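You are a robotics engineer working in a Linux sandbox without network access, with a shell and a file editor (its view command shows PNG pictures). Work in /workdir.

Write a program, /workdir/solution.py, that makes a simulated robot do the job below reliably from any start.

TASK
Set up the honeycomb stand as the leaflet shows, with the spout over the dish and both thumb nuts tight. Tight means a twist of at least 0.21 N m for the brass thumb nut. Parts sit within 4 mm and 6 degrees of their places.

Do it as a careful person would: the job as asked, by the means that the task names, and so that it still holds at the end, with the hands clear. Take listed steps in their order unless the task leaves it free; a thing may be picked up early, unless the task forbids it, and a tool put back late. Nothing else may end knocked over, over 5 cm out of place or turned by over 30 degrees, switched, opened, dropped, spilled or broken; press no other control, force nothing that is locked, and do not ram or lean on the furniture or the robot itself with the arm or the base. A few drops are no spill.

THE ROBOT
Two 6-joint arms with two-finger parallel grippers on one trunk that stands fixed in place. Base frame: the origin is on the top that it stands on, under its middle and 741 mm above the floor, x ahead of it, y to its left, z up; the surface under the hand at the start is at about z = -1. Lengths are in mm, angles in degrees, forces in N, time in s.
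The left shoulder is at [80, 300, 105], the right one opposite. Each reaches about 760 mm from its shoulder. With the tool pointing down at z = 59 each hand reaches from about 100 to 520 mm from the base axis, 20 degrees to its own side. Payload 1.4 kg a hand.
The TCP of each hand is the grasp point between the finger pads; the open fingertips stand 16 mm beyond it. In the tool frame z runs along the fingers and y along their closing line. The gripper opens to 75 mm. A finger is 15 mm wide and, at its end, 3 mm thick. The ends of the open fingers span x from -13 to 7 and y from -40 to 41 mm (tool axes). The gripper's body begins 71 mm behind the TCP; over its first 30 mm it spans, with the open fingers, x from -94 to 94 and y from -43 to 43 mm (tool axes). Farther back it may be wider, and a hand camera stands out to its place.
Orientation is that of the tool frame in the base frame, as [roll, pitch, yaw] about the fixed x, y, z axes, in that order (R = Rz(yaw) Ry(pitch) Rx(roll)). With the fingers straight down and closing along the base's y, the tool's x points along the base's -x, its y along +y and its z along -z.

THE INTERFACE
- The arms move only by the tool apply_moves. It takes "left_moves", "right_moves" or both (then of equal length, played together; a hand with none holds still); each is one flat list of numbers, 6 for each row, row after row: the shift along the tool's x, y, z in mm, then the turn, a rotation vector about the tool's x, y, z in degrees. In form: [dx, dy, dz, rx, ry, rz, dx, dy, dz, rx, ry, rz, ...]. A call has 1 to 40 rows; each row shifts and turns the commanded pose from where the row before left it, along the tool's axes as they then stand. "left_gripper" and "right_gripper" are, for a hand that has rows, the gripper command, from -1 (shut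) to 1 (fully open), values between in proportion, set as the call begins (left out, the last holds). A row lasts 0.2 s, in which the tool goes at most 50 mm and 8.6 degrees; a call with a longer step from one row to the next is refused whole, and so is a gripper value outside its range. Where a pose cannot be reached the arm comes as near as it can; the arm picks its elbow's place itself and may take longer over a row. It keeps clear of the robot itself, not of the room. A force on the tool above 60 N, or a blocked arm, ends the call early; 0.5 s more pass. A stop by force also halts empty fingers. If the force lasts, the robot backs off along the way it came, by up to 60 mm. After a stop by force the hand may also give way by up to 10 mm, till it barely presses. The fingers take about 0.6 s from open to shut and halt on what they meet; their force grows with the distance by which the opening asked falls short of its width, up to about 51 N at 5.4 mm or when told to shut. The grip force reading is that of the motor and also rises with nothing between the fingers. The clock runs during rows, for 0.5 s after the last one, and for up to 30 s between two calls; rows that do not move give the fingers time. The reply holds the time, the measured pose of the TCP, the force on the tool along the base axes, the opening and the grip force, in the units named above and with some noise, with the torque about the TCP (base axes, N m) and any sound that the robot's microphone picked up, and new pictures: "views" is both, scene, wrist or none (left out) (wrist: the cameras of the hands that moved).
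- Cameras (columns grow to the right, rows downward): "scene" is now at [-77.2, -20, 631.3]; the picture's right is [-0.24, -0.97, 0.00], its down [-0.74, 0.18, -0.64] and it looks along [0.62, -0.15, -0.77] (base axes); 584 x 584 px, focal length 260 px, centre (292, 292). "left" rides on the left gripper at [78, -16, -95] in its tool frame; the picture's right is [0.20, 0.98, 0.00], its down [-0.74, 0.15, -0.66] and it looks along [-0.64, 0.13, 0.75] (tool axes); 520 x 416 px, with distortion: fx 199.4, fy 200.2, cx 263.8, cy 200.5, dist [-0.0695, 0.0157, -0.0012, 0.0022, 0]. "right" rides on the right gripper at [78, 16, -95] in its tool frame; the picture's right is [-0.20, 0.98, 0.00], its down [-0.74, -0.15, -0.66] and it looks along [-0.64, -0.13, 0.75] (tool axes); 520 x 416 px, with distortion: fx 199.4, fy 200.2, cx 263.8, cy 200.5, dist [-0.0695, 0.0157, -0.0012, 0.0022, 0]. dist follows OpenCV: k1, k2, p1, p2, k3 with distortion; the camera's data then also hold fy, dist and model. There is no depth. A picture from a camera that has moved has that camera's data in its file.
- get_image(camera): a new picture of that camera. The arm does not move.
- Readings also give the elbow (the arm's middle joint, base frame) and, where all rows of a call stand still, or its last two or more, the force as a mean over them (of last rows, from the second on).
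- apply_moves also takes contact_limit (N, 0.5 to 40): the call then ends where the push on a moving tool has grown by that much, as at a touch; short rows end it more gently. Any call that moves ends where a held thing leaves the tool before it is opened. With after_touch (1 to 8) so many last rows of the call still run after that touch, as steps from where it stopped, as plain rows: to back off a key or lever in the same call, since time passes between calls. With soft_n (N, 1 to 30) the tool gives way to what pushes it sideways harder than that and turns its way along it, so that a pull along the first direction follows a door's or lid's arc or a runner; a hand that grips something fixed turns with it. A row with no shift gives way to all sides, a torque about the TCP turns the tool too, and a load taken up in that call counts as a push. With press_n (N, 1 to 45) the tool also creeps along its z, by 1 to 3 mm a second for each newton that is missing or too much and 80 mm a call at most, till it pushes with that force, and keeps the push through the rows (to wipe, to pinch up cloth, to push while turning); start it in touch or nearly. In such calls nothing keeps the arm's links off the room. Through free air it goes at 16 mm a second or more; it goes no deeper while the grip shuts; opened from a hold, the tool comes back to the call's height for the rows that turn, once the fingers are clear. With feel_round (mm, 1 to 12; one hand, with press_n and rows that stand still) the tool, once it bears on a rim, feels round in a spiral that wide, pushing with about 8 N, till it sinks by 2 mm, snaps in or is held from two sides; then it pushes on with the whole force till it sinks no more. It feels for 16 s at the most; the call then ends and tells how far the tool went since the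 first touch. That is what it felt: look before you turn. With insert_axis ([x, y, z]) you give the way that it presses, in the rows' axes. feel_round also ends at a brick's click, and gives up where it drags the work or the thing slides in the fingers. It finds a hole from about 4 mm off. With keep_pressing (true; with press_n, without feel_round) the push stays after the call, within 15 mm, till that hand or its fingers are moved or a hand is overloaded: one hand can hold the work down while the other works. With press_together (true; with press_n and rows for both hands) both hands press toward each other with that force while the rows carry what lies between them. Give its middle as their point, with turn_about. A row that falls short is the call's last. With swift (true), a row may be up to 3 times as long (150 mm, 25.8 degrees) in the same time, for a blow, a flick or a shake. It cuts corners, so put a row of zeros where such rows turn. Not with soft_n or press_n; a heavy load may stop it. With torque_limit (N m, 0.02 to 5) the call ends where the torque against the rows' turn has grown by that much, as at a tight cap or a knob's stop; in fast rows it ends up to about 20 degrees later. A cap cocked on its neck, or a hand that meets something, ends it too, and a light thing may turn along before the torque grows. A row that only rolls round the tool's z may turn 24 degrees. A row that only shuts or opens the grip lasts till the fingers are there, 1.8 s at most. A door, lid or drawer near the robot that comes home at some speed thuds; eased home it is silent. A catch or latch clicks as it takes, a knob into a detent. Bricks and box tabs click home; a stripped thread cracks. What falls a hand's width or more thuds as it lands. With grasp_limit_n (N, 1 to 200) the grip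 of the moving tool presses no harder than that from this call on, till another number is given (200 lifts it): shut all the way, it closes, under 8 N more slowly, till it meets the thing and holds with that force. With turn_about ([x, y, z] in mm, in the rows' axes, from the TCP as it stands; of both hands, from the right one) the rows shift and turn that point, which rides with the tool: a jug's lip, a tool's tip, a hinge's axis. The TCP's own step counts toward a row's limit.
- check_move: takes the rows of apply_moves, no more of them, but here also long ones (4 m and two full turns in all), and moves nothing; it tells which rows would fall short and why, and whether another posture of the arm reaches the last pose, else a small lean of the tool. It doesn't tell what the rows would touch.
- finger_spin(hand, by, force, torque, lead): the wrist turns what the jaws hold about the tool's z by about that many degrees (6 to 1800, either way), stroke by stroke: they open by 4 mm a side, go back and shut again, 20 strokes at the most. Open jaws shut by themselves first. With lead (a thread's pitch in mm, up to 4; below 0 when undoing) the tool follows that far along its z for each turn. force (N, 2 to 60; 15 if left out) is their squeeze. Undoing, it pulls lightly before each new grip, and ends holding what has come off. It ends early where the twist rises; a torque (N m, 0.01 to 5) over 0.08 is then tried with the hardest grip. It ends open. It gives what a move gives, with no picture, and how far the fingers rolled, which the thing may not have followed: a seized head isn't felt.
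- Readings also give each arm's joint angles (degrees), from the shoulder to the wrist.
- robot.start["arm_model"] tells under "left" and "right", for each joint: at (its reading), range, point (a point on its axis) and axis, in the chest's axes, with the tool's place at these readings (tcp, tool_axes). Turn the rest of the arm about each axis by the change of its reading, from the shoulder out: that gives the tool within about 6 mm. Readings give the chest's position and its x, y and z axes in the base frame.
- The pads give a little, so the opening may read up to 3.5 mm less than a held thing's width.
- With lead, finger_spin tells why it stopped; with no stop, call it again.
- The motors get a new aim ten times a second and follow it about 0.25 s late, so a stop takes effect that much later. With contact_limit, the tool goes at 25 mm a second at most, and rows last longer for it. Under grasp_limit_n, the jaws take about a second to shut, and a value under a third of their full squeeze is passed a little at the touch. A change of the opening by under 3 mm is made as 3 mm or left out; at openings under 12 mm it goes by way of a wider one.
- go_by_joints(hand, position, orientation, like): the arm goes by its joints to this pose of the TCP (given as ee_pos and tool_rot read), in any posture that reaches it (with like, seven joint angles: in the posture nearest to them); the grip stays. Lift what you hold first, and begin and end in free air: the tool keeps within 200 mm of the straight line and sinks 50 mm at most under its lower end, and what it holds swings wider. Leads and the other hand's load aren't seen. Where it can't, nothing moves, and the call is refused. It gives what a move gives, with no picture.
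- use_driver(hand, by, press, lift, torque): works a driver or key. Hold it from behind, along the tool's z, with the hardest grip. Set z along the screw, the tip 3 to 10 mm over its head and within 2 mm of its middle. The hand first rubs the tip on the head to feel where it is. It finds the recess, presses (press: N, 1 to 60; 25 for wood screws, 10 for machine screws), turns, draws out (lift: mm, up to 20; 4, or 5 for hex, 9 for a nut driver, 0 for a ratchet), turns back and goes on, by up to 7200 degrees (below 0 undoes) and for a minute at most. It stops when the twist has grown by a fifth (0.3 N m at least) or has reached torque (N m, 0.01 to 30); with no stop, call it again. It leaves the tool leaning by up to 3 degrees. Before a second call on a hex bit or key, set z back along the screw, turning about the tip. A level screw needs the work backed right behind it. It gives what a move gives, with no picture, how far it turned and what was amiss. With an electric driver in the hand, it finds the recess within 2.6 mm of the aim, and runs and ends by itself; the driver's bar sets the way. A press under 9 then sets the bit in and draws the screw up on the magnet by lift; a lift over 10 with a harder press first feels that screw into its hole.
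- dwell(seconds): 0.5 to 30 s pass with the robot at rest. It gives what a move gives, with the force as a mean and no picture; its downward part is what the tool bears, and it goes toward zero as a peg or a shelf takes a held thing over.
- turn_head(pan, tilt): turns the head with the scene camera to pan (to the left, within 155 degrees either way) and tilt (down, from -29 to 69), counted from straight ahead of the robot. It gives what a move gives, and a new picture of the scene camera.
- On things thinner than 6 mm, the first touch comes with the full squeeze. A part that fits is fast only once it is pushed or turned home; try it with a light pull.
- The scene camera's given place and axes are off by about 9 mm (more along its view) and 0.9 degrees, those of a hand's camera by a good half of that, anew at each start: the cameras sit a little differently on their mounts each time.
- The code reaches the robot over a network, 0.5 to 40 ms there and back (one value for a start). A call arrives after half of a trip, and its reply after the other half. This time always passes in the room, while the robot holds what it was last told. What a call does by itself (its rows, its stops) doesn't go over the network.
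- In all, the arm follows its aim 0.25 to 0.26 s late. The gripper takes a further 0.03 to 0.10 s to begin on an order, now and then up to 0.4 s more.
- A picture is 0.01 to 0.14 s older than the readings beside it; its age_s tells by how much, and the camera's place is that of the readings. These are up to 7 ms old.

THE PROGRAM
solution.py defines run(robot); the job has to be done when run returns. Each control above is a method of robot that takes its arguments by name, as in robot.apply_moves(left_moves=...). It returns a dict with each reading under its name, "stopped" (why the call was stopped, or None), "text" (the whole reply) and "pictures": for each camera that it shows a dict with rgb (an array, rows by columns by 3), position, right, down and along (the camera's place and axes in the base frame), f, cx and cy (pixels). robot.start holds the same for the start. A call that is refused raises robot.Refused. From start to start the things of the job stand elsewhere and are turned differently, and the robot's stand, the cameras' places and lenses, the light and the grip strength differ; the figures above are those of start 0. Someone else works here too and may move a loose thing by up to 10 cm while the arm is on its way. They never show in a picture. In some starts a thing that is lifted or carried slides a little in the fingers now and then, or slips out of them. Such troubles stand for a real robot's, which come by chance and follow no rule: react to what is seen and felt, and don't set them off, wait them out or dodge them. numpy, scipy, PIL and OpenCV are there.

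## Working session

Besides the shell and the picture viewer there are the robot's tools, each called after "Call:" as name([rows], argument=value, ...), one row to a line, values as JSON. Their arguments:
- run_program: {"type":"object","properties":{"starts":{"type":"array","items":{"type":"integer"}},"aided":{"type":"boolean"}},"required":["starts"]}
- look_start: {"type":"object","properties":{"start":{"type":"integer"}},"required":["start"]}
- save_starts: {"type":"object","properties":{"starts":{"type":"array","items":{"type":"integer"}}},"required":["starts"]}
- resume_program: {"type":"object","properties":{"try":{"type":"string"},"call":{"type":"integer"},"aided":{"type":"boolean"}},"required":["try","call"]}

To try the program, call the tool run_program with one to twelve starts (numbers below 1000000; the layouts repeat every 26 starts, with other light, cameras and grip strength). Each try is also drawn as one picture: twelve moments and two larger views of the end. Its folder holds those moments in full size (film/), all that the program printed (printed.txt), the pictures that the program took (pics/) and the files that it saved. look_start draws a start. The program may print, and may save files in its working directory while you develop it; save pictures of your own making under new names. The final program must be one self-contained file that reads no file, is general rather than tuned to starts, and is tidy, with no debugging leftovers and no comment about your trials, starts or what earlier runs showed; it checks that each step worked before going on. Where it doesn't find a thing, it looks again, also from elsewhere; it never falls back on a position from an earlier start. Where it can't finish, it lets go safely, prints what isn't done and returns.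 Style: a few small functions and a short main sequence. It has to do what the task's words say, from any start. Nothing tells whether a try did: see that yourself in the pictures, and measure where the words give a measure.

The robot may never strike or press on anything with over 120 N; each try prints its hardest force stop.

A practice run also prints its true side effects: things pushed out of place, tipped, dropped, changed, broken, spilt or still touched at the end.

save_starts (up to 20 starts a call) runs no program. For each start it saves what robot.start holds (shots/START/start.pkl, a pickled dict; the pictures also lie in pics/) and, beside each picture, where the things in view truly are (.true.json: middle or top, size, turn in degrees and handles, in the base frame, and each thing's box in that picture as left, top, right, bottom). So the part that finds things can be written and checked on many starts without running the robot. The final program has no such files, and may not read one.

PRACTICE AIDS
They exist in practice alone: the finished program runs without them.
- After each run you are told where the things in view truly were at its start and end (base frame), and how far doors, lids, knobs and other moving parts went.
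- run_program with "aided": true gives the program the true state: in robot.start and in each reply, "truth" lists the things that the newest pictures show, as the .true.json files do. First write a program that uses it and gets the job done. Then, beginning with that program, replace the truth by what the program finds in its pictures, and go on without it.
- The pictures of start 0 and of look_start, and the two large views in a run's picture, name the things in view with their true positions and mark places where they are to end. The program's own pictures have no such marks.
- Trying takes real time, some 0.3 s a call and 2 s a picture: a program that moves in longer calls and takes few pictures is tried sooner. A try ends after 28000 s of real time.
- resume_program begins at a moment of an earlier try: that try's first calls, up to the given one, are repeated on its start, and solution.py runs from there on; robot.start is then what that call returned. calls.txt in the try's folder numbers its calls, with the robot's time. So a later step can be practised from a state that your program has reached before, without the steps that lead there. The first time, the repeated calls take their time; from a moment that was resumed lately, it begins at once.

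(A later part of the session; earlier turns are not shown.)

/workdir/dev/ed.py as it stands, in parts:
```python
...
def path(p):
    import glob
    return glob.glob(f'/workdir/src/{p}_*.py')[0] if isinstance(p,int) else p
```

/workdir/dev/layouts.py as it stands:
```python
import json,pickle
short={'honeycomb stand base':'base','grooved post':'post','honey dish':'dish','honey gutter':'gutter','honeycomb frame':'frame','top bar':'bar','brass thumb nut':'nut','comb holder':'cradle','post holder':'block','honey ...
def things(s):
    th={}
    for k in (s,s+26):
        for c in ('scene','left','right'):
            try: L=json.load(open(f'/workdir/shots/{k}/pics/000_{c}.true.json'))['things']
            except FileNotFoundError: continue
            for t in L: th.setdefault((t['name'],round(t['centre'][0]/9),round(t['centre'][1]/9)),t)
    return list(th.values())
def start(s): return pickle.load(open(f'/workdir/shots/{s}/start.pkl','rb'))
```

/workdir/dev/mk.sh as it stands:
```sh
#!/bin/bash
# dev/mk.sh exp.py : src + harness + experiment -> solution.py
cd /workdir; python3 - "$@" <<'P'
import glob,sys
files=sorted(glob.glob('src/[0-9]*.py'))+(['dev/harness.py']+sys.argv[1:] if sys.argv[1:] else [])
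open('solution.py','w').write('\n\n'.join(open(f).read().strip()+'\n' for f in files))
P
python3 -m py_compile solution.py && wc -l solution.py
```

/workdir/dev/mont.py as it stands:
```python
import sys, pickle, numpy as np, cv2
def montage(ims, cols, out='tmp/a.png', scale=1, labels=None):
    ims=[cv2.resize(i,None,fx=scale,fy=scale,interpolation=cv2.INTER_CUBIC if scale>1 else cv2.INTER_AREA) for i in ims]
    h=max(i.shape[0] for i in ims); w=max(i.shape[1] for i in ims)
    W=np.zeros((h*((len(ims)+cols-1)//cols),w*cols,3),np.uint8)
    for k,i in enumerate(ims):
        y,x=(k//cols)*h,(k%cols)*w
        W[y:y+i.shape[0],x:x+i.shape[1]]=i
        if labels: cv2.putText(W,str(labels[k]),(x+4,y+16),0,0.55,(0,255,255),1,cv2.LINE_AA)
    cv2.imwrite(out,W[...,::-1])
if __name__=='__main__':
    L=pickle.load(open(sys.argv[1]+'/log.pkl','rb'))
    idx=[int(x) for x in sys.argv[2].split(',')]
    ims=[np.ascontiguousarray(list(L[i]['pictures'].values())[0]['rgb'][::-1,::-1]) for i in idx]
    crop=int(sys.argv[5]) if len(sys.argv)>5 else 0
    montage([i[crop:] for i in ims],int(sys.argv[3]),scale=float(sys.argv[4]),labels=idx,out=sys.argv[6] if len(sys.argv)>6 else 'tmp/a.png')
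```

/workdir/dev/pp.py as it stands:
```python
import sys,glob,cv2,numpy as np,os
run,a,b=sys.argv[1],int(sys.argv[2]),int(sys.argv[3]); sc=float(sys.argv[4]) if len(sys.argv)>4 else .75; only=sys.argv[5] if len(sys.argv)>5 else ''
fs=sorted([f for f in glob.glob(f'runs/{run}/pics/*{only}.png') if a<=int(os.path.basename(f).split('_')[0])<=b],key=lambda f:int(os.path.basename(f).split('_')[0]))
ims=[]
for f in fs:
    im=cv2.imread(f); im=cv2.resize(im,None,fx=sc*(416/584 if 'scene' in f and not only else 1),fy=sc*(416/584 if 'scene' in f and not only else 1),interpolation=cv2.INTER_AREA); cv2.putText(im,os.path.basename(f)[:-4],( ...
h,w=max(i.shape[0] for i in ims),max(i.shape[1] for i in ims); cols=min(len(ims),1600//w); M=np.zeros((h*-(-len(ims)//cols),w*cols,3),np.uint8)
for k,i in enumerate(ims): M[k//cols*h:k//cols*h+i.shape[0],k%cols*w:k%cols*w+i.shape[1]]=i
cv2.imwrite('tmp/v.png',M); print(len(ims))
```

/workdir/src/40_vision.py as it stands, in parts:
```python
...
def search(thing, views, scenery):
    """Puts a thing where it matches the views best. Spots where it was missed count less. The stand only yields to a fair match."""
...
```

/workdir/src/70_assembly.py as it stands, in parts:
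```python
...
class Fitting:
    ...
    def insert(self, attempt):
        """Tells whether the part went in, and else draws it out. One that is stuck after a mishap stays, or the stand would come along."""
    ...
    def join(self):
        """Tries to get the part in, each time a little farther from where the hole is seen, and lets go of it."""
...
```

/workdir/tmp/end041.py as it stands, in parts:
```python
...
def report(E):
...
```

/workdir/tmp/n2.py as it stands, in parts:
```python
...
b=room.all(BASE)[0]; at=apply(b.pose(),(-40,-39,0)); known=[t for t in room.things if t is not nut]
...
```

View /workdir/tmp/v.png

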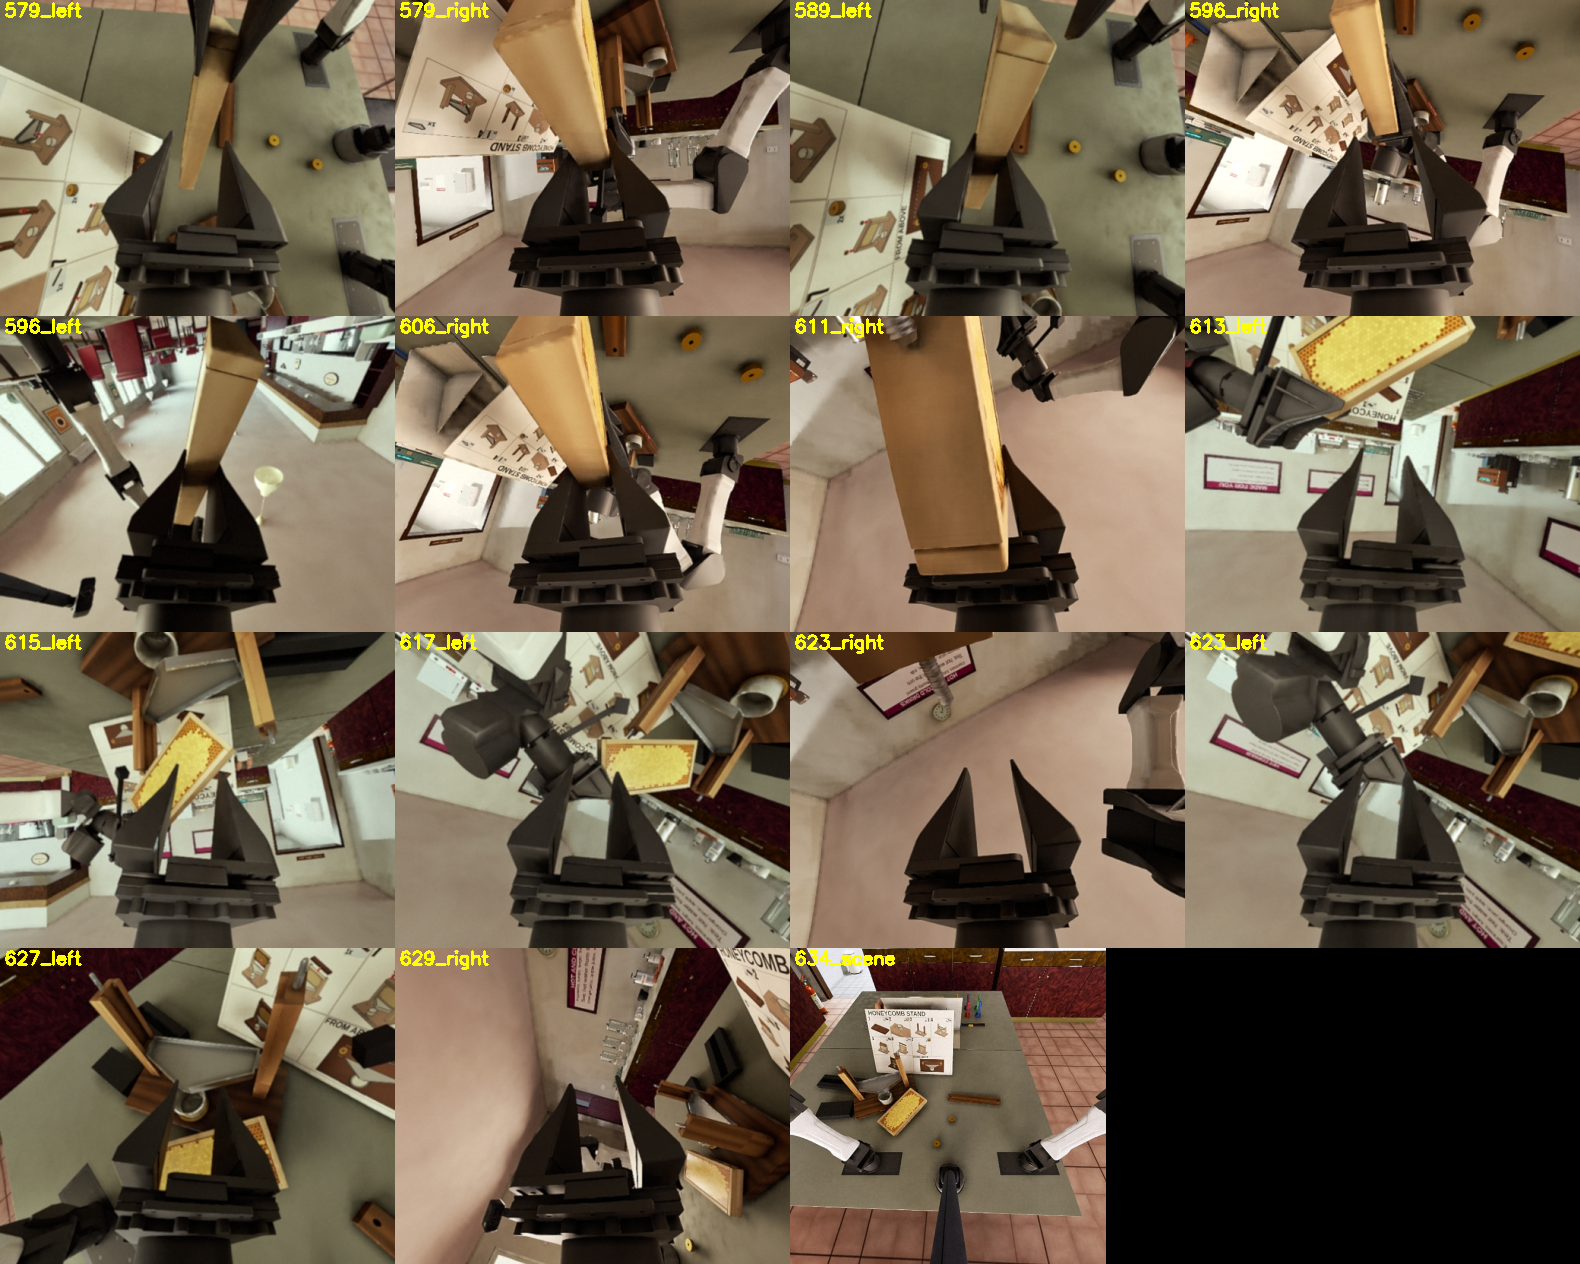

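```bash
cd /workdir && cat > tmp/end057.py <<'E'
import sys; sys.path.insert(0,'tmp')
from end041 import report
E={349:[(389,-25,8,85),(351,-132,105,85),(369,86,105,-95),None,(381,-25,77,85),(359,-23,138,85),(359,-24,196,-94),(369,90,210,0),(350,-136,210,0)],
350:[(324,-63,9,-10),(438,-53,105,169),(221,-16,105,-11),(318,-103,36,0),(326,-54,78,-10),(329,-35,139,-10),(330,-33,197,170),(217,-15,211,0),(442,-54,211,0)],
351:[(270,117,15,92),(237,226,112,-89),(244,6,112,91),None,(262,117,84,92),(241,117,145,92),(242,117,203,-88),(244,2,217,0),(237,230,217,0)],
352:[(339,140,15,-173),(233,98,112,6),(451,124,112,-174),(335,180,42,0),(339,132,84,-173),(342,112,145,-173),(343,110,203,7),(229,97,217,0),(455,124,217,0)],
353:[(233,-57,14,-127),(190,-162,111,52),(322,13,111,-128),(200,-31,41,0),(240,-62,83,-127),(257,-75,144,-127),(255,-74,202,53),(188,-165,216,0),(324,16,216,0)],
355:[(225,41,14,134),(129,101,111,-46),(280,-58,111,133),(255,71,42,0),(219,35,83,134),(204,22,144,-46),(204,22,202,-46),(126,103,216,0),(283,-61,216,0)],
356:[(290,113,16,151),(372,35,113,151),(180,139,113,-29),(310,149,43,0),(286,106,85,151),(276,88,146,152),(276,86,204,152),(375,33,218,0),(176,141,218,0)],
357:[(302,86,11,90),(273,196,108,-91),(272,-24,108,89),(344,85,40,0),(293,86,80,90),(274,86,141,90),(273,86,199,90),(274,200,213,0),(272,-28,213,0)],
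358:[(401,99,15,-92),(434,208,112,-93),(426,-12,112,88),(360,101,42,0),(409,99,84,-92),(429,97,145,88),(429,97,203,-92),(434,211,217,0),(426,-16,217,0)],
359:[(291,-57,12,9),(395,-12,109,-172),(178,-45,109,8),(296,-98,39,0),(289,-49,81,9),(287,-28,142,-171),(287,-29,200,9),(174,-46,214,0),(399,-12,214,0)],
366:[(263,57,9,-91),(294,166,105,-92),(290,-53,105,88),(223,59,36,0),(270,58,78,-91),(292,56,139,89),(291,56,197,-91),(294,170,211,0),(289,-57,211,0)]}
report(E)
E
python tmp/end057.py; ls runs/057_start354/pics | grep png | awk -F_ '$1>=290 && $1<=431' | tr '\n' ' '; cat dev/res.sh; wc tmp/full.py dev/harness.py
```

```text
349 post 0.5/0 post 1.3/0 dish hidden gutter 0.7/0 frame 1.2/0 bar 1.9/1 nut 1.5 nut 0.2
350 post 1.3/-1 post 1.2/-1 dish 1.9 gutter 1.3/0 frame 0.6/0 bar 1.7/0 nut 0.4 nut 0.7
351 post 0.2/-1 post 0.9/-1 dish hidden gutter 0.3/0 frame 1.0/0 bar 1.4/0 nut 1.0 nut 0.1
352 post 0.4/-1 post 0.9/-1 dish 2.1 gutter 1.0/0 frame 0.9/0 bar 1.3/0 nut 0.5 nut 1.3
353 post 0.3/-1 post 0.5/-1 dish 1.0 gutter 0.6/0 frame 1.0/0 bar 1.2/0 nut 0.7 nut 1.0
355 post 1.6/0 post 0.6/-1 dish 1.0 gutter 0.5/0 frame 1.2/0 bar 1.2/0 nut 1.1 nut 0.4
356 post 0.7/0 post 2.0/0 dish 1.0 gutter 0.1/0 frame 0.4/1 bar 1.6/1 nut 0.9 nut 1.9
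357 post 0.0/-1 post 1.0/-1 dish 1.8 gutter 1.0/0 frame 1.0/0 bar 0.0/0 nut 1.0 nut 1.0
358 post 0.2/-1 post 0.2/0 dish 1.2 gutter 0.3/0 frame 1.4/0 bar 1.4/0 nut 0.9 nut 0.1
359 post 0.9/-1 post 0.6/-1 dish 1.7 gutter 0.8/0 frame 0.6/0 bar 0.8/0 nut 0.2 nut 1.5
366 post 1.1/-1 post 1.1/-1 dish 2.4 gutter 1.5/0 frame 0.5/0 bar 1.1/0 nut 0.5 nut 1.1
297_left.png 297_right.png 301_left.png 301_right.png 307_left.png 314_left.png 322_left.png 322_right.png 333_right.png 336_right.png 338_left.png 340_left.png 342_left.png 355_left.png 355_right.png 363_left.png 363_right.png 371_left.png 371_right.png 381_left.png 389_left.png 391_right.png 399_left.png 399_right.png 403_left.png 410_left.png 414_left.png 414_right.png 424_right.png 429_right.png 431_left.png #!/bin/bash
# dev/res.sh RUN call steps | dev/res.sh (no resume)
cd /workdir; if [ -z "$1" ]; then R="None,9"; else R="('$1',$2),${3:-9}"; fi
sed -i "s|^RESUME,STEPS=.*|RESUME,STEPS=$R|" tmp/full.py; dev/mk.sh tmp/full.py
  83  252 4557 tmp/full.py
  49  192 2940 dev/harness.py
 132  444 7497 total
```

```bash
cd /workdir && cat tmp/full.py; cat dev/harness.py; cat dev/lib.py | head -60
```

```text
_run=run
def brief(a): return '['+' '.join(f'{v:.1f}' for v in np.ravel(a))+']'
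def tru(sh): return ' '.join(f'{brief(t[1])}y{t[3]:.0f}t{t[4]}' for t in truth({'comb frame':'frame'}.get(sh.name,sh.name)) if abs(t[1][0])<150 and abs(t[1][1])<90)
def wrap(owner,name,after):
    old=owner[name] if isinstance(owner,dict) else getattr(owner,name)
    def f(*a,**k):
        r=old(*a,**k); after(r,*a); return r
    owner.__setitem__(name,f) if isinstance(owner,dict) else setattr(owner,name,f)
def instrument():
    G=globals(); N=[]
    def pr(*a):
        log('PRINT',*a); N.append(a[0].split(':')[0])
        if N.count(N[-1])>MAXM+2*('nut' in N[-1]): raise KeyError('enough')
    G['print']=pr
    def dump(r,s,views,*things):
        k=0
        while os.path.exists(f'fit_{SPY.n}_{k}.pkl'): k+=1
        pickle.dump((s,views,things,SPY.truth,r),open(f'fit_{SPY.n}_{k}.pkl','wb'))
    Q=[]; wrap(Room,'refit',lambda r,*a:Q.append(r))
    oc=Room.confirm
    def confirm(s,views,*things):
        T=things[0].local()
        try: oc(s,views,*things)
        finally: dump(0,s,views,*things); log(' conf',things[0].shape.name,len(views),brief(Q[-1:]),brief(apply(things[0].local(),things[0].shape.centre)-apply(T,things[0].shape.centre)),f'{norm(twist(inv(T)@things[0].local())[3:]):.1f}')
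    Room.confirm=confirm
    oi=inspect
    def ins(room,place):
        orf=Room.refit
        def rf(s,views,*things,**k):
            r=orf(s,views,*things,**k); dump(r,s,views,*things); log(' insp',len(views),f'{r:.1f}',brief(things[0].error.value),tru(place.shape)); return r
        Room.refit=rf
        try: oi(room,place)
        finally: Room.refit=orf
    G['inspect']=ins
    wrap(G,'take',lambda r,arm,t,g,w,k=np.eye(4):log(" took",brief(twist(k)[[1,3]])*int(norm(twist(k))>0),arm.hand,arm.opening,brief(twist(inv(t.local()))[:3])))
    wrap(G,'fit',lambda r,v,t,*a:log(' top',len(v),brief(r)) if t[0].shape is POST_TOP else 0)
    wrap(G,'put_down',lambda r,t,T:log(' put down'))
    wrap(G,'draw_out',lambda r,room,t:log(' DRAWN',t.missing))
    wrap(Fitting,'settle',lambda r,s,h:log(' settled',brief(s.miss().mean(0)),tru(s.thing.shape)))
    for n in ('slide_in','catch_thread'): wrap(Fitting,n,lambda r,s,*a:log(' IN' if r else ' notin',brief(s.miss().mean(0)),tru(s.thing.shape),f'drop{s.drop}'*bool(s.drop)))
    wrap(Fitting,'wiggle',lambda r,s:log(' wiggle',r,brief(s.miss().mean(0)),tru(s.thing.shape)))
    wrap(G,'longest_stroke',lambda r,*a:log(' stroke',r[0].hand,r[1],r[2]-r[3]))
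    wrap(G,'search',lambda r,t,*a:log(' found',t.shape.name,brief(t.middle()),f'up{t.pose()[2,2]:.0f}') if SPY.n>70 else 0)
    wrap(G,'steady',lambda r,arm,*a:log(' steady',bool(r),arm.hand,arm.opening,brief(apply(inv(arm.room.all(BASE)[0].pose()),arm.pose()[:3,3])),SPY.last[arm.hand+'_force']))
    ocn=cinch
    def cn(arm,path,hold):
        op=Arm.play; L=[]; b=arm.pose()
        def pl(s,p,*a,**k):
            op(s,p,*a,**k,**({'views':'wrist'} if len(L)%2==0 else {})); r=SPY.last; h=arm.hand
            n=[t for t in SPY.truth if 'nut' in t['name'] and norm(np.array(t['centre'])-r[h+'_ee_pos'])<45]
            L.append((twist(s.pose()@inv(b))[5],s.torque[2],n[0]['yaw'] if n and len(L)%2==0 else np.nan,*r[h+'_force'],r[h+'_grip_force']))
        Arm.play=pl
        try: r=ocn(arm,path,hold)
        finally: Arm.play=op
        np.save(f'cinch_{SPY.n}.npy',np.array(L)); log('CINCH',len(L),f'{r:.2f}'); return r
    G['cinch']=cn
    osv=Room.survey
    def sv(s,views,*a): pickle.dump((s,views,a),open(f'survey_{SPY.n}.pkl','wb')); osv(s,views,*a)
    Room.survey=sv
    wrap(G,'leaflet',lambda r,room:G.update(LEFT=r))
    oin=install
    def inst(room,place): save(room,place.shape.name,left=LEFT); oin(room,place)
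    G['install']=inst
def finish(room):
    seen={}
    if SPY.truth:
        b=room.all(BASE)[0].middle(); room.glance(float(np.degrees(np.arctan2(b[1],b[0]+80))),50)
        log('FINAL',' | '.join(sh.name[-4:]+' '+tru(sh) for sh in (DISH,POST,GUTTER,FRAME,BAR,NUT)))
Place.tight=False
def run(robot):
    instrument(); rooms=[]
    try:
        if RESUME:
            d=resume(robot,*RESUME); room=d['room']; globals()['LEFT']=left=d['left']; rooms.append(room)
            for _ in range(min(STEPS,len(left))): persist(room,install,left[0]); left.pop(0)
            withdraw(room)
        else:
            wrap(Room,'explore',lambda r,s:rooms.append(s)); _run(Spy(robot))
        finish(rooms[0])
    except Exception: log(traceback.format_exc())
NOHELP=0; MAXM=2
RESUME,STEPS=None,9
if NOHELP: fingerholds=lambda *a:[]
# dev only: logging, checkpoints
import os,sys,pickle,types,time,traceback,builtins
np.set_printoptions(precision=2,suppress=True,linewidth=220)
_T0=time.time(); _m=types.ModuleType('sol'); sys.modules['sol']=_m
for _n,_c in list(globals().items()):
    if isinstance(_c,type) and _n in ('Room','Arm','Stance','Thing','Unknown','View','Shape','Station','Place'): _c.__module__='sol'; setattr(_m,_n,_c)
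def _shape(n): return [s for s in globals().values() if isinstance(s,Shape) and s.name==n][0]
_shape.__module__='sol'; _m._shape=_shape
Shape.__reduce__=lambda s:(_shape,(s.name,))
Room.__getstate__=lambda s:{k:v for k,v in s.__dict__.items() if k!='robot'}
def _vget(s):
    if not hasattr(s,'png'): s.png=cv2.imencode('.png',s.rgb,[cv2.IMWRITE_PNG_COMPRESSION,1])[1]
    return {k:v for k,v in s.__dict__.items() if k not in('image','rgb')}
def _vset(s,d):
    s.__dict__.update(d); s.rgb=cv2.imdecode(s.png,1); s.image=np.int16(cv2.GaussianBlur(np.float32(s.rgb)@OPPONENT.T,(0,0),0.6)/SHADE)
View.__getstate__,View.__setstate__=_vget,_vset
Unknown.mean=0
class Spy:
    def __init__(s,robot,n=0): s.r,s.n,s.start,s.Refused,s.last,s.truth=robot,n,robot.start,robot.Refused,robot.start,[]; globals()['SPY']=s
    def __getattr__(s,name):
        def f(**kw):
            r=getattr(s.r,name)(**kw); s.n+=1; s.last=r
            if 'truth' in r: s.truth=r['truth']
            with open('replies.pkl','ab') as o: pickle.dump((s.n,name,kw,{k:v for k,v in r.items() if k!='pictures'}),o)
            if r['stopped']: log('STOP',r['stopped'][:200])
            for l in r['text'].split('\n')[bool(r['stopped']):]:
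                if not l.startswith(('time_s','left_','right_','chest','head pan','left joints allow','right joints allow','stops so far')): log('TEXT',l[:220])
            return r
        return f
def log(*a):
    with open('out.txt','a') as o: builtins.print(f"[{SPY.n} {SPY.last.get('time_s',0):.0f}s {time.time()-_T0:.0f}r]",*a,file=o)
def save(room,tag='',**extra):
    pickle.dump(dict(room=room,**extra),open(f'ck_{SPY.n}.pkl','wb')); log('checkpoint',tag)
def resume(robot,run,n):
    d=pickle.load(open(f'/workdir/runs/{run}/ck_{n}.pkl','rb')); d['room'].robot=Spy(robot,n); return d
def spy_fits():
    old=Room.refit
    def refit(s,views,*things,**kw):
        k=0
        while os.path.exists(f'fit_{SPY.n}_{k}.pkl'): k+=1
        with open(f'fit_{SPY.n}_{k}.pkl','wb') as o:
            r=old(s,views,*things,**kw); pickle.dump((s,views,things,SPY.truth,r),o)
        return r
    Room.refit=refit
def truth(*names):
    b=[t for t in SPY.truth if 'stand base' in t['name']]
    B=inv(pose(b[0]['centre'][:2]+[b[0]['foot_top_z'][0]],b[0]['yaw']*Z)) if b else np.eye(4)
    return [(t['name'][-6:],apply(B,t['centre']).round(1).tolist(),round(t['foot_top_z'][0]+B[2,3]),(t['yaw']-(b[0]['yaw'] if b else 0)+180)%360-180,t['tilt']) for t in SPY.truth if any(t['name'].endswith(n) for n in names)]
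Thing.missed_at=[]
import os; os.environ['OMP_NUM_THREADS']='1'; os.environ['OPENBLAS_NUM_THREADS']='1'
import glob,sys,pickle,time,types
sys.path.insert(0,'/workdir/dev')
for _f in sorted(glob.glob('/workdir/src/[0-9]*.py')): exec(compile(open(_f).read(),_f,'exec'))
from mont import montage
import layouts
np.set_printoptions(precision=2,suppress=True,linewidth=200)
NAMES={'honeycomb stand base':BASE,'grooved post':POST,'honey dish':DISH,'honey gutter':GUTTER,'honeycomb frame':FRAME,'top bar':BAR,'brass thumb nut':NUT,'comb holder':CRADLE,'post holder':BLOCK,'honeycomb stand leaflet':LEAFLET}
def true_things(L):
    out={}
    for t in L:
        if t['name'] in NAMES:
            sh=NAMES[t['name']]; T=pose(t['centre'][:2]+[6*(sh is FRAME)],Z*t['yaw'])@pose((0,49*(sh is LEAFLET),0))@sh.rests[int(t['tilt']==90)]
            if not any(o.shape is sh and norm((o.pose()-T)[:3,3])<5 for o in out): out[Thing(sh,T)]=1
    return list(out)
def load_survey(run):
    run='/workdir/runs/'+run
    if os.path.exists(run+'/survey.pkl'):
        room,views=pickle.load(open(run+'/survey.pkl','rb')); s=int(run.split('start')[1])%26
        for v in views: del v.png
        return room,views,true_things([t for n,r in replies(run[14:]).items() if n<56 for t in r[2].get('truth',[])]+layouts.things(s))
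    L=pickle.load(open(run+'/log.pkl','rb')); room=Room(types.SimpleNamespace(start=L[0])); views=[]
    for r in L:
        for a in room.arms: a.note(r)
        for c,p in r['pictures'].items():
            if r is not L[0] or c=='scene': views.append(View(p,room.arms,{a.hand:a for a in room.arms}.get(c),room.head))
    return room,views,true_things([t for r in L for t in r['truth']])
def yaw(T): return np.degrees(np.arctan2(T[1,0],T[0,0]))
def compare(things,truth):
    m=[min([o for o in truth if o.shape is t.shape] or [t],key=lambda o:norm(o.middle()-t.middle())) for t in things]
    cen=lambda L:np.array([t.middle()[:2]@(1,1j) for t in L]); a,b=cen(things),cen(m); ok=(abs(a-b)<25)&[t.shape not in(LEAFLET,PLATE) for t in things]
    r=((b[ok]-b[ok].mean())*np.conj(a[ok]-a[ok].mean())).sum(); sc=abs(r)/(abs(a[ok]-a[ok].mean())**2).sum(); r/=abs(r); e=(a-a[ok].mean())*r*sc+b[ok].mean()-b
    return sc,[(t,abs(d),(yaw(t.pose())+np.angle(r,1)-yaw(o.pose())+t.shape.period/2)%max(t.shape.period,1e-9)-t.shape.period/2) for t,o,d in zip(things,m,e)]
def draw(view,things,scale=2,scenery=()):
    im=cv2.resize(view.rgb,None,fx=scale,fy=scale,interpolation=cv2.INTER_CUBIC); C=view.chain()[0]; B=view.blockers({*things,*scenery})
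    for t in things:
        for u in outline(view,C,t.chain(view)[0],t.shape,B)[1]: cv2.circle(im,tuple(np.rint(((u+.5)*scale-.5)*16).astype(int).tolist()),14,(255,0,255) if isinstance(t.on,Arm) else (0,255,0),-1,cv2.LINE_AA,4)
    return im
def crop(view,things,at,size=110,scale=4,scenery=()):
    u,ok=view.project(apply(inv(view.chain()[0]),np.array([at],float))); im=draw(view,things,scale,scenery)
    return cv2.getRectSubPix(im,(size*scale,size*scale),tuple(np.clip(u[0],0,600)*scale))
exec(open('/workdir/dev/harness.py').read())
def load_fit(run,n): return pickle.load(open(f'/workdir/runs/{run}/fit_{n if "_" in str(n) else str(n)+"_0"}.pkl','rb'))
def replies(run):
    f=open(f'/workdir/runs/{run}/replies.pkl','rb'); out={}
    try:
        while 1: r=pickle.load(f); out[r[0]]=r[1:]
    except EOFError: return out
def show(run,ns,out='tmp/v.png',scale=1.3,cols=3,all_things=False,zoom=None):
    ims=[]
    for n in ns:
        room,views,things,tr,res=load_fit(run,n)
        for v in views:
            if zoom: im=crop(v,list(things),zoom[0](room,things),zoom[1],zoom[2],room.things)
            else: im=draw(v,room.things if all_things else list(things),scale,room.things)
            cv2.putText(im,f'{n} {v.arm.hand if v.arm else "scene"}',(4,16),0,.6,(255,255,0),2); ims.append(im)
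    sheet(ims,out,cols)
def sheet(ims,out='tmp/v.png',cols=3):
    h,w=max(i.shape[0] for i in ims),max(i.shape[1] for i in ims); cols=min(cols,len(ims)); M=np.zeros((h*-(-len(ims)//cols),w*cols,3),np.uint8)
    for k,i in enumerate(ims): M[k//cols*h:k//cols*h+i.shape[0],k%cols*w:k%cols*w+i.shape[1]]=i
```

```bash
cd /workdir && python dev/pp.py 057_start354 371 476 0.6; sed -n '330,430p' runs/057_start354/calls.txt | awk '{printf "%s:%s ", $1,$2} END{print ""}'; ls -d runs/*_start{16,42,120,146,276,302,328,342} 2>/dev/null
```

```text
26
330:913.2 331:914.9 332:915.6 333:916.3 334:947.2 335:948.2 336:949.5 337:967.1 338:972.4 339:981.1 340:981.8 341:989.3 342:990.0 343:992.3 344:993.4 345:994.5 346:995.5 347:996.8 348:998.5 349:999.2 350:1008.4 351:1010.0 352:1011.7 353:1012.4 354:1013.7 355:1014.8 356:1015.5 357:1016.4 358:1018.3 359:1019.0 360:1019.7 361:1026.6 362:1032.8 363:1037.9 364:1038.6 365:1040.8 366:1041.7 367:1042.6 368:1043.5 369:1044.4 370:1045.3 371:1047.1 372:1048.8 373:1049.7 374:1050.5 375:1056.1 376:1060.7 377:1064.8 378:1065.5 379:1071.3 380:1072.0 381:1075.6 382:1076.3 383:1082.0 384:1082.8 385:1090.5 386:1091.2 387:1091.9 388:1093.0 389:1095.3 390:1097.1 391:1099.4 392:1100.7 393:1102.8 394:1103.5 395:1106.9 396:1108.4 397:1110.0 398:1111.5 399:1112.4 400:1113.3 401:1114.2 402:1114.9 403:1118.2 404:1119.1 405:1120.2 406:1121.0 407:1121.8 408:1122.5 409:1123.4 410:1124.1 411:1129.8 412:1130.5 413:1134.4 414:1135.1 415:1142.5 416:1143.2 417:1148.2 418:1149.2 419:1150.1 420:1150.9 421:1151.7 422:1152.4 423:1153.3 424:1154.0 425:1156.6 426:1157.3 427:1168.7 428:1174.5 429:1179.3 430:1184.0 
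runs/024_start16
runs/029_start120
runs/030_start146
runs/040_start276
runs/050_start328
runs/051_start328
runs/052_start328
runs/056_start342
```

View /workdir/tmp/v.png

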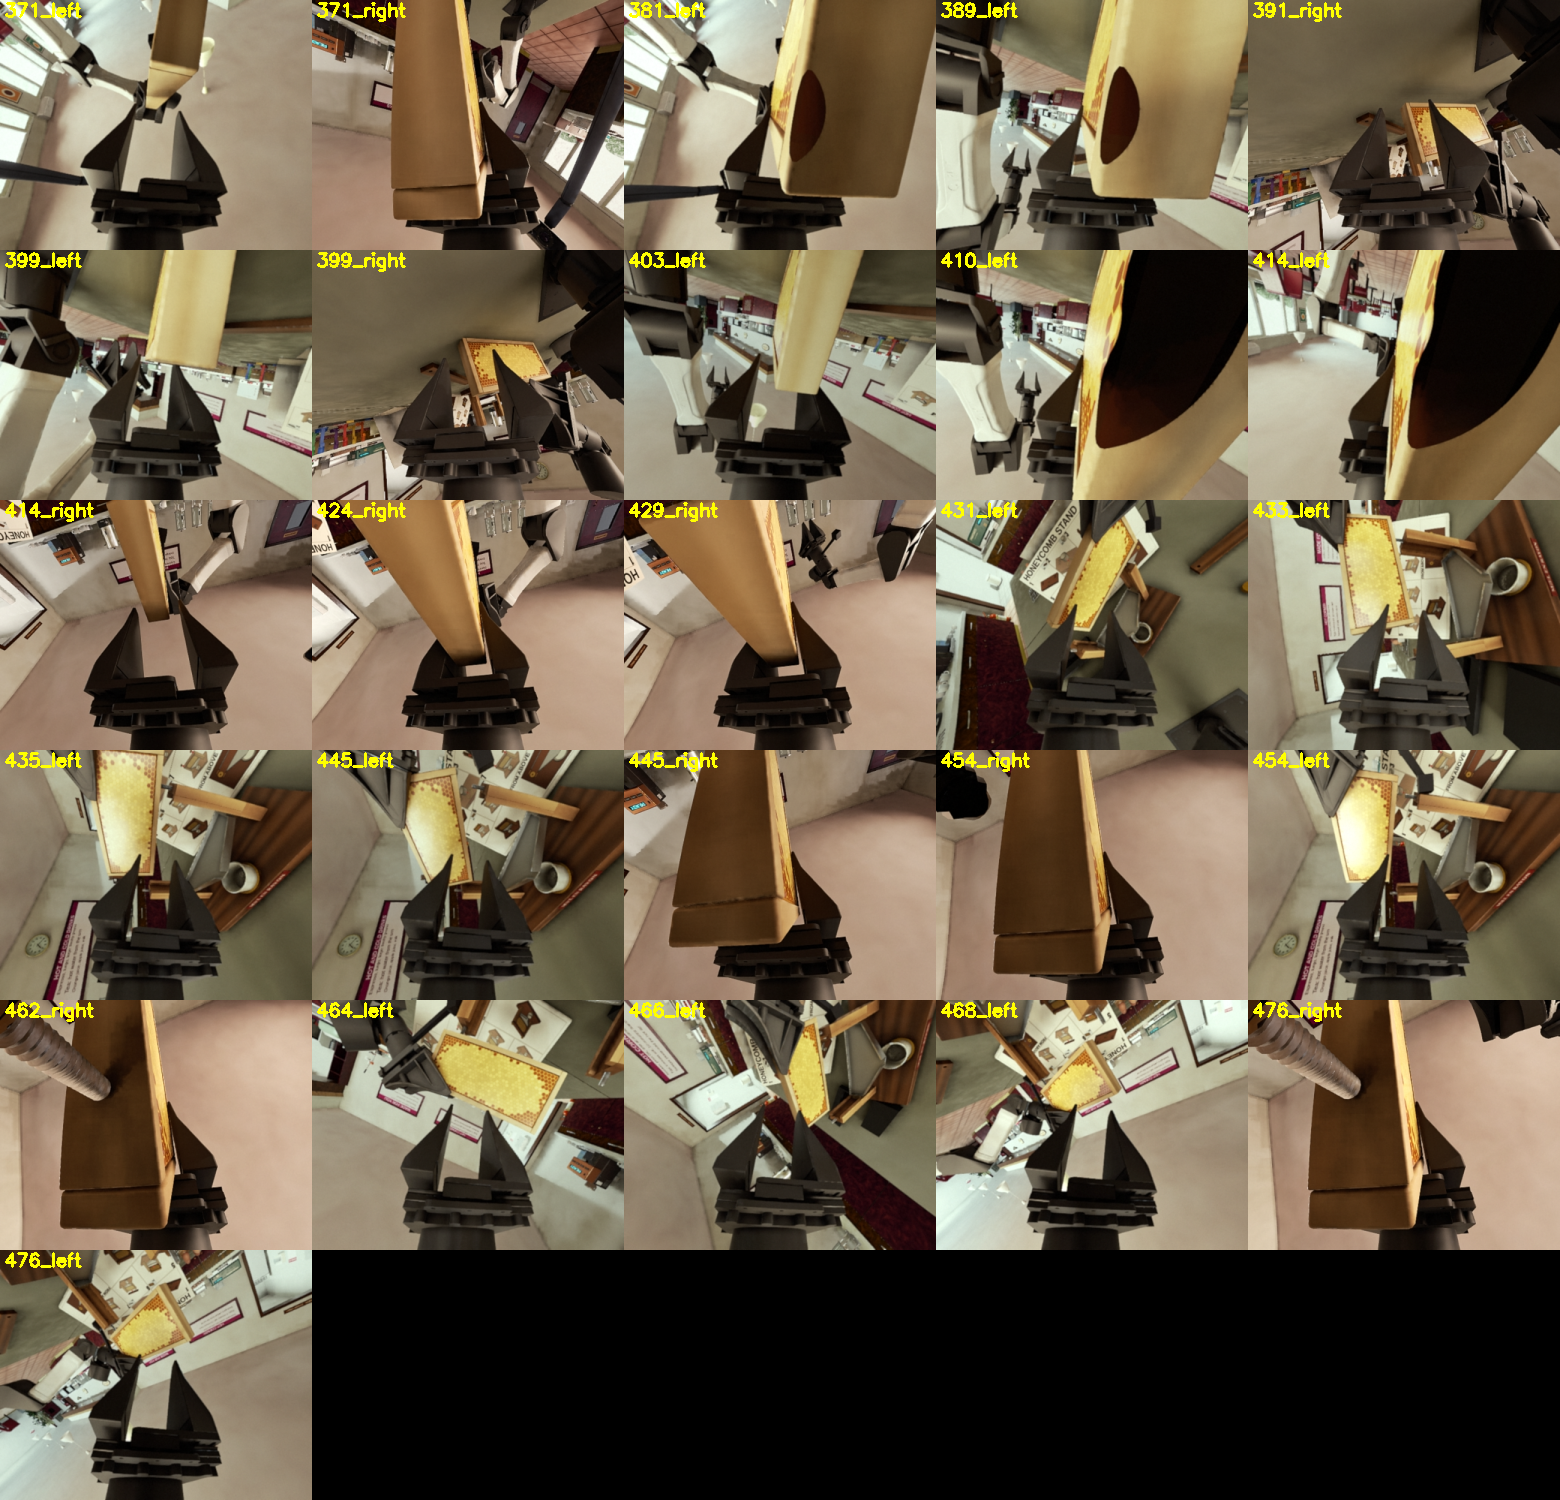

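```bash
cd /workdir && for r in 056_start342 040_start276 030_start146; do echo == $r; awk '/checkpoint comb frame/{f=1} /checkpoint top bar/{f=0} f' runs/$r/out.txt | cut -c1-170; done; python dev/pp.py 057_start354 336 371 0.6
```

```text
== 056_start342
[287 838s 1241r] checkpoint comb frame
[292 861s 1256r]  conf comb frame 1 [0.9] [-3.0 -0.1 -0.0] 0.4
[299 868s 1263r]  conf comb frame 1 [0.9] [-0.4 -0.0 -0.1] 0.4
[299 868s 1263r]  took  left 23.8 [0.3 0.2 93.7]
[308 907s 1311r]  conf base 4 [0.9] [1.8 -2.0 0.0] 0.1
[308 907s 1314r]  conf comb frame 4 [1.0] [-0.1 0.7 0.8] 0.9
[314 915s 1321r]  settled [0.6 -1.2 119.7] [1.3 29.8 266.0]y-1t0
[327 930s 1348r]  conf base 2 [1.0] [-1.5 0.6 0.0] 0.4
[327 930s 1349r]  conf comb frame 2 [1.0] [-1.1 -0.3 0.4] 0.4
[327 930s 1349r]  IN [-3.3 0.0 1.2] [0.4 29.6 148.0]y-1t1 
[331 936s 1356r]  insp 2 1.0 [-1.9 -0.3 -0.2 0.1 0.2 -0.3] [0.4 29.6 147.0]y-1t0
== 040_start276
[257 775s 1554r] checkpoint comb frame
[262 800s 1576r]  conf comb frame 1 [1.1] [-0.5 -1.1 -0.0] 0.2
[269 810s 1589r]  conf comb frame 1 [0.9] [1.0 -0.2 -0.7] 1.1
[269 810s 1589r]  took  left 23.8 [-0.7 -0.7 93.9]
[274 859s 1673r]  conf comb frame 2 [1.1] [0.0 0.1 -0.1] 0.2
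[284 873s 1694r]  conf comb frame 1 [1.0] [4.9 1.4 -6.8] 1.0
[284 873s 1694r]  took  right 23.7 [-54.0 -1.1 98.0]
[293 912s 1751r]  conf base 4 [1.2] [0.9 0.9 -0.0] 0.3
[293 912s 1754r]  conf comb frame 4 [1.1] [-4.1 -1.6 2.4] 0.1
[296 922s 1765r]  settled [-0.0 0.3 117.9] [-0.6 30.8 263.0]y-180t0
[298 926s 1770r]  wiggle True [3.2 -3.1 98.7] [1.1 29.4 244.0]y-180t2
[300 930s 1780r]  wiggle True [3.0 -1.9 81.5] [1.3 30.4 227.0]y-180t2
[301 932s 1784r]  notin [1.6 -0.4 74.7] [1.3 30.4 220.0]y-180t0 drop20
[303 936s 1796r]  conf base 2 [1.1] [-0.9 -0.3 0.0] 0.3
[303 936s 1797r]  conf comb frame 2 [1.2] [4.7 0.9 -2.2] 0.7
[309 947s 1813r]  settled [-1.7 -0.6 118.7] [-4.4 27.5 266.0]y-179t1
[314 957s 1831r]  wiggle True [-1.1 -1.3 96.7] [-3.6 26.3 247.0]y-179t1
[317 963s 1845r]  wiggle False [-1.4 -1.5 95.8] [-4.8 25.6 246.0]y-179t2
[317 963s 1845r]  notin [-1.4 -1.5 95.8] [-4.8 25.6 246.0]y-179t2 drop20
[319 966s 1853r]  conf base 2 [1.2] [-0.2 -0.3 0.0] 0.1
[319 966s 1855r]  conf comb frame 2 [1.2] [-0.7 -0.1 0.8] 0.6
[322 972s 1865r]  settled [0.2 -1.2 118.1] [-3.6 26.3 265.0]y-179t0
[326 981s 1883r]  wiggle False [1.2 -1.2 96.5] [-2.8 25.1 246.0]y-180t1
[326 981s 1883r]  notin [1.2 -1.2 96.5] [-2.8 25.1 246.0]y-180t1 drop20
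[334 999s 1915r]  conf base 4 [1.2] [0.9 1.4 0.0] 0.2
[334 999s 1917r]  conf comb frame 4 [1.1] [-0.7 0.3 0.5] 0.9
[337 1006s 1927r]  settled [1.3 1.1 119.8] [-0.4 31.8 265.0]y-180t0
[345 1019s 1952r]  wiggle True [4.6 -0.6 23.8] [1.3 30.4 169.0]y-180t2
[347 1022s 1959r]  conf base 2 [1.2] [-1.0 -0.4 0.0] 0.0
[347 1022s 1959r]  conf comb frame 2 [1.1] [-1.6 -0.7 -1.4] 1.0
[347 1022s 1959r]  IN [2.2 0.7 19.7] [0.2 29.6 165.0]y-180t0 drop20
[351 1029s 1971r]  insp 2 1.2 [1.5 -1.0 1.4 -0.2 -0.4 -0.4] [-0.0 28.6 146.0]y-180t0
== 030_start146
[489 1374s 1727r] checkpoint comb frame
[494 1400s 1747r]  conf comb frame 1 [0.8] [-1.4 1.1 0.0] 0.2
[501 1407s 1756r]  conf comb frame 1 [1.1] [2.6 -1.0 3.5] 3.0
[501 1407s 1756r]  took left 23.9 [0.6 0.4 98.1]
[506 1436s 1799r]  conf comb frame 2 [1.3] [0.6 0.6 -7.1] 3.5
[516 1447s 1815r]  conf comb frame 1 [1.0] [-1.6 -0.5 -2.9] 0.6
[516 1447s 1815r]  took right 23.6 [56.8 -0.1 92.8]
[527 1493s 1879r]  conf base 4 [1.2] [-0.5 1.5 -0.0] 0.1
[527 1493s 1881r]  conf comb frame 4 [1.1] [-2.1 -0.7 1.2] 0.1
[532 1501s 1892r]  settled [-0.2 -0.3 118.4] [-0.8 29.8 264.0]y-180t1
[540 1512s 1908r]  wiggle True [2.6 -2.0 32.7] [1.3 30.4 178.0]y179t2
[542 1517s 1917r]  wiggle True [1.4 -0.6 15.8] [1.1 29.4 162.0]y-180t1
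[544 1519s 1921r]  conf base 2 [1.2] [-1.0 -1.0 -0.0] 0.2
[544 1519s 1922r]  conf comb frame 2 [1.2] [2.2 0.6 -1.9] 0.3
[544 1519s 1922r]  IN [0.6 0.4 17.1] [0.4 30.6 163.0]y-180t0 drop20
[548 1524s 1931r]  insp 2 1.1 [-1.1 0.5 -0.1 -0.3 0.4 0.6] [-0.8 29.8 147.0]y-180t0
10
```

View /workdir/tmp/v.png

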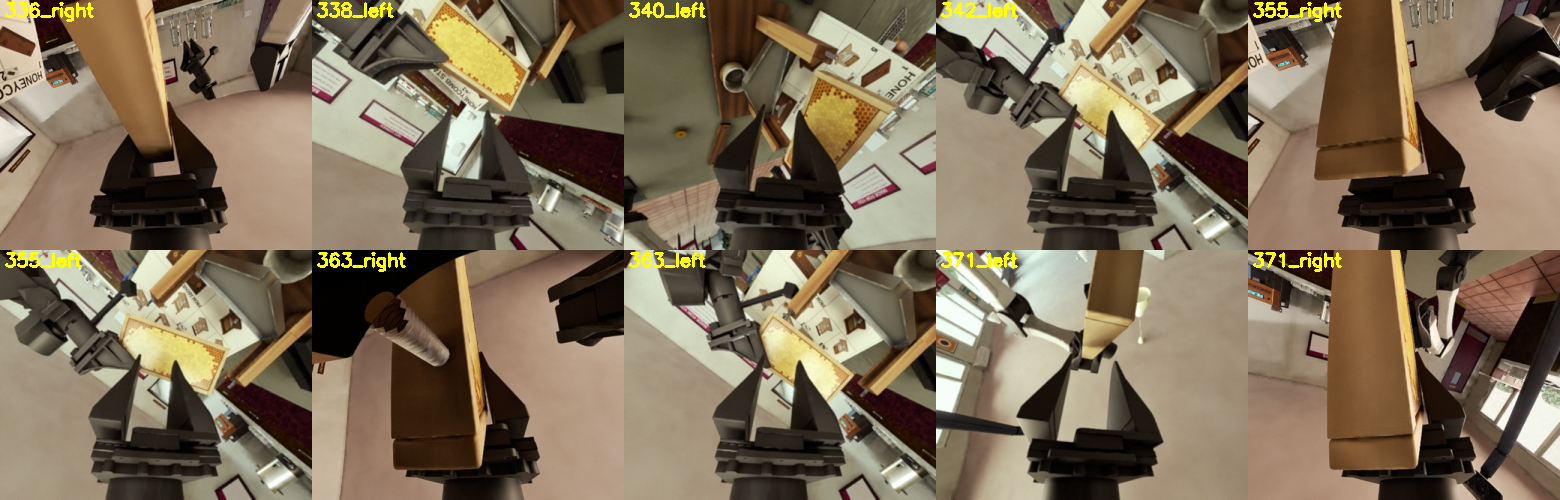

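```bash
cd /workdir && cat > tmp/fs.py <<'E'
import glob,re
rows={}
for f in sorted(glob.glob('runs/0[345]*/out.txt')):
    t=open(f).read(); m=re.search(r'\[(\d+) [^\n]*checkpoint comb frame(.*?)(checkpoint top bar|$)',t,re.S)
    if not m: continue
    s=int(f.split('start')[1].split('/')[0]); b=m.group(2)
    took=re.findall(r'took\s+(?:\[.*?\] )?(left|right) [\d.]+ \[(\S+)',b)
    rows.setdefault(s%26,[]).append(f"{f[5:8]}/{s}@{m.group(1)}:"+','.join(h[0]+str(round(float(x))) for h,x in took)+f" n{b.count('notin')} P{b.count('PRINT')}")
for k in sorted(rows): print(k,' | '.join(rows[k]))
E
python tmp/fs.py
```

```text
0 037/208@288:l0 n0 P15 | 038/208@447:l-81,r20 n0 P0 | 044/312@242:l-3,r-23 n0 P0 | 056/338@235:l-2,r-16 n0 P0
1 030/131@289:l40 n0 P0 | 033/209@208:l37,l32,l33,l35 n0 P0 | 040/261@327:l-40 n1 P0 | 049/313@209:l-39 n0 P0 | 056/339@211:l-36 n0 P0
2 030/132@282:l-24 n0 P0 | 033/210@296:l-17 n0 P0 | 040/262@287:l23 n0 P0
3 033/211@238:r-8,l38 n0 P0 | 040/263@234:r-10,l36 n0 P0 | 049/315@236:r-5,l51 n0 P0 | 056/341@246:r-10,l33 n0 P0
4 033/212@388:l-7 n0 P0 | 040/264@250:l-7 n0 P0 | 049/316@248:l-1 n0 P0 | 056/342@287:l0 n0 P0
5 037/213@274:r-3 n0 P0 | 049/317@214:r0 n0 P0 | 056/343@231:r-1 n0 P0
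6 030/136@333:l0,r57 n1 P0 | 037/214@240:l1,r66 n3 P1 | 049/318@261:l-2,r60 n0 P0 | 056/344@264:l1,r65 n0 P0
7 037/215@247:l2,r21 n0 P0 | 049/319@247:l-2,r-16,r-15 n0 P2 | 056/345@336:l7,r-17 n0 P1
8 037/216@210:l-1,r18 n0 P0 | 044/294@209:l-2 n0 P0 | 049/320@214:l-23,r19 n0 P0 | 056/346@264:l-32,r21 n0 P1
9 030/139@432:l53,r19 n0 P0 | 040/269@228:l54,r-20 n0 P0 | 049/321@231:l56,r-16 n0 P0 | 056/347@274:l56,r-21 n0 P0
10 037/218@250:l-53 n0 P0 | 044/296@256:l0,l-3 n0 P0 | 049/322@256:l-1,l-4 n0 P0 | 056/348@247:l1,l-7 n0 P0
11 033/219@213:l-1,r18 n0 P0 | 040/271@444:l-2,r19 n0 P0 | 044/297@215:l1,r-20 n0 P0 | 049/323@400:l-1,l-14 n0 P0
12 040/272@239:l-23 n0 P0 | 044/298@242:l-20 n0 P0 | 049/324@232:l-17 n0 P0
13 030/143@228:l1,r-20 n0 P0 | 033/221@251:l0,r15 n0 P0 | 040/273@240:l-4,r-18 n0 P0
14 033/222@270:l-23 n0 P0 | 040/274@324:l-14 n0 P0 | 044/300@300:l-25 n0 P0
15 040/275@367:l5,r-8 n0 P0 | 044/301@237:l-5,r-5 n0 P0
16 030/146@489:l1,r57 n0 P0 | 040/276@257:l-1,r-54 n3 P0 | 052/328@258:l0,l-3,l-2,r64 n0 P2
17 040/277@237:l3 n0 P0 | 052/329@248:l0 n0 P0
18 037/200@223:l0 n0 P0 | 044/304@222:l0 n0 P0
19 030/123@381:l-6 n0 P0 | 037/201@261:l-8 n0 P0
20 030/124@206:l-1,r18 n0 P0 | 037/202@206:l0,r20 n0 P0
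21 030/151@220:r-29 n1 P0 | 033/151@237:r-30 n0 P0 | 033/203@236:r-29 n0 P0 | 039/125@393:l1,r-21 n0 P0 | 044/307@232:r-27 n0 P0
22 030/126@242:l0,r19 n0 P0 | 044/308@243:l-2,r-19 n1 P0
23 030/127@238:l-19,r-19 n0 P1 | 033/205@249:l1,r18 n0 P0 | 044/309@220:l20,r-8 n0 P0
24 030/128@298:r18 n0 P0 | 033/206@291:r19 n0 P1 | 037/232@291:r-20 n0 P0 | 044/310@325:r-17 n0 P0
25 037/207@269:l-7 n0 P0 | 056/337@261:l-20 n0 P0
```

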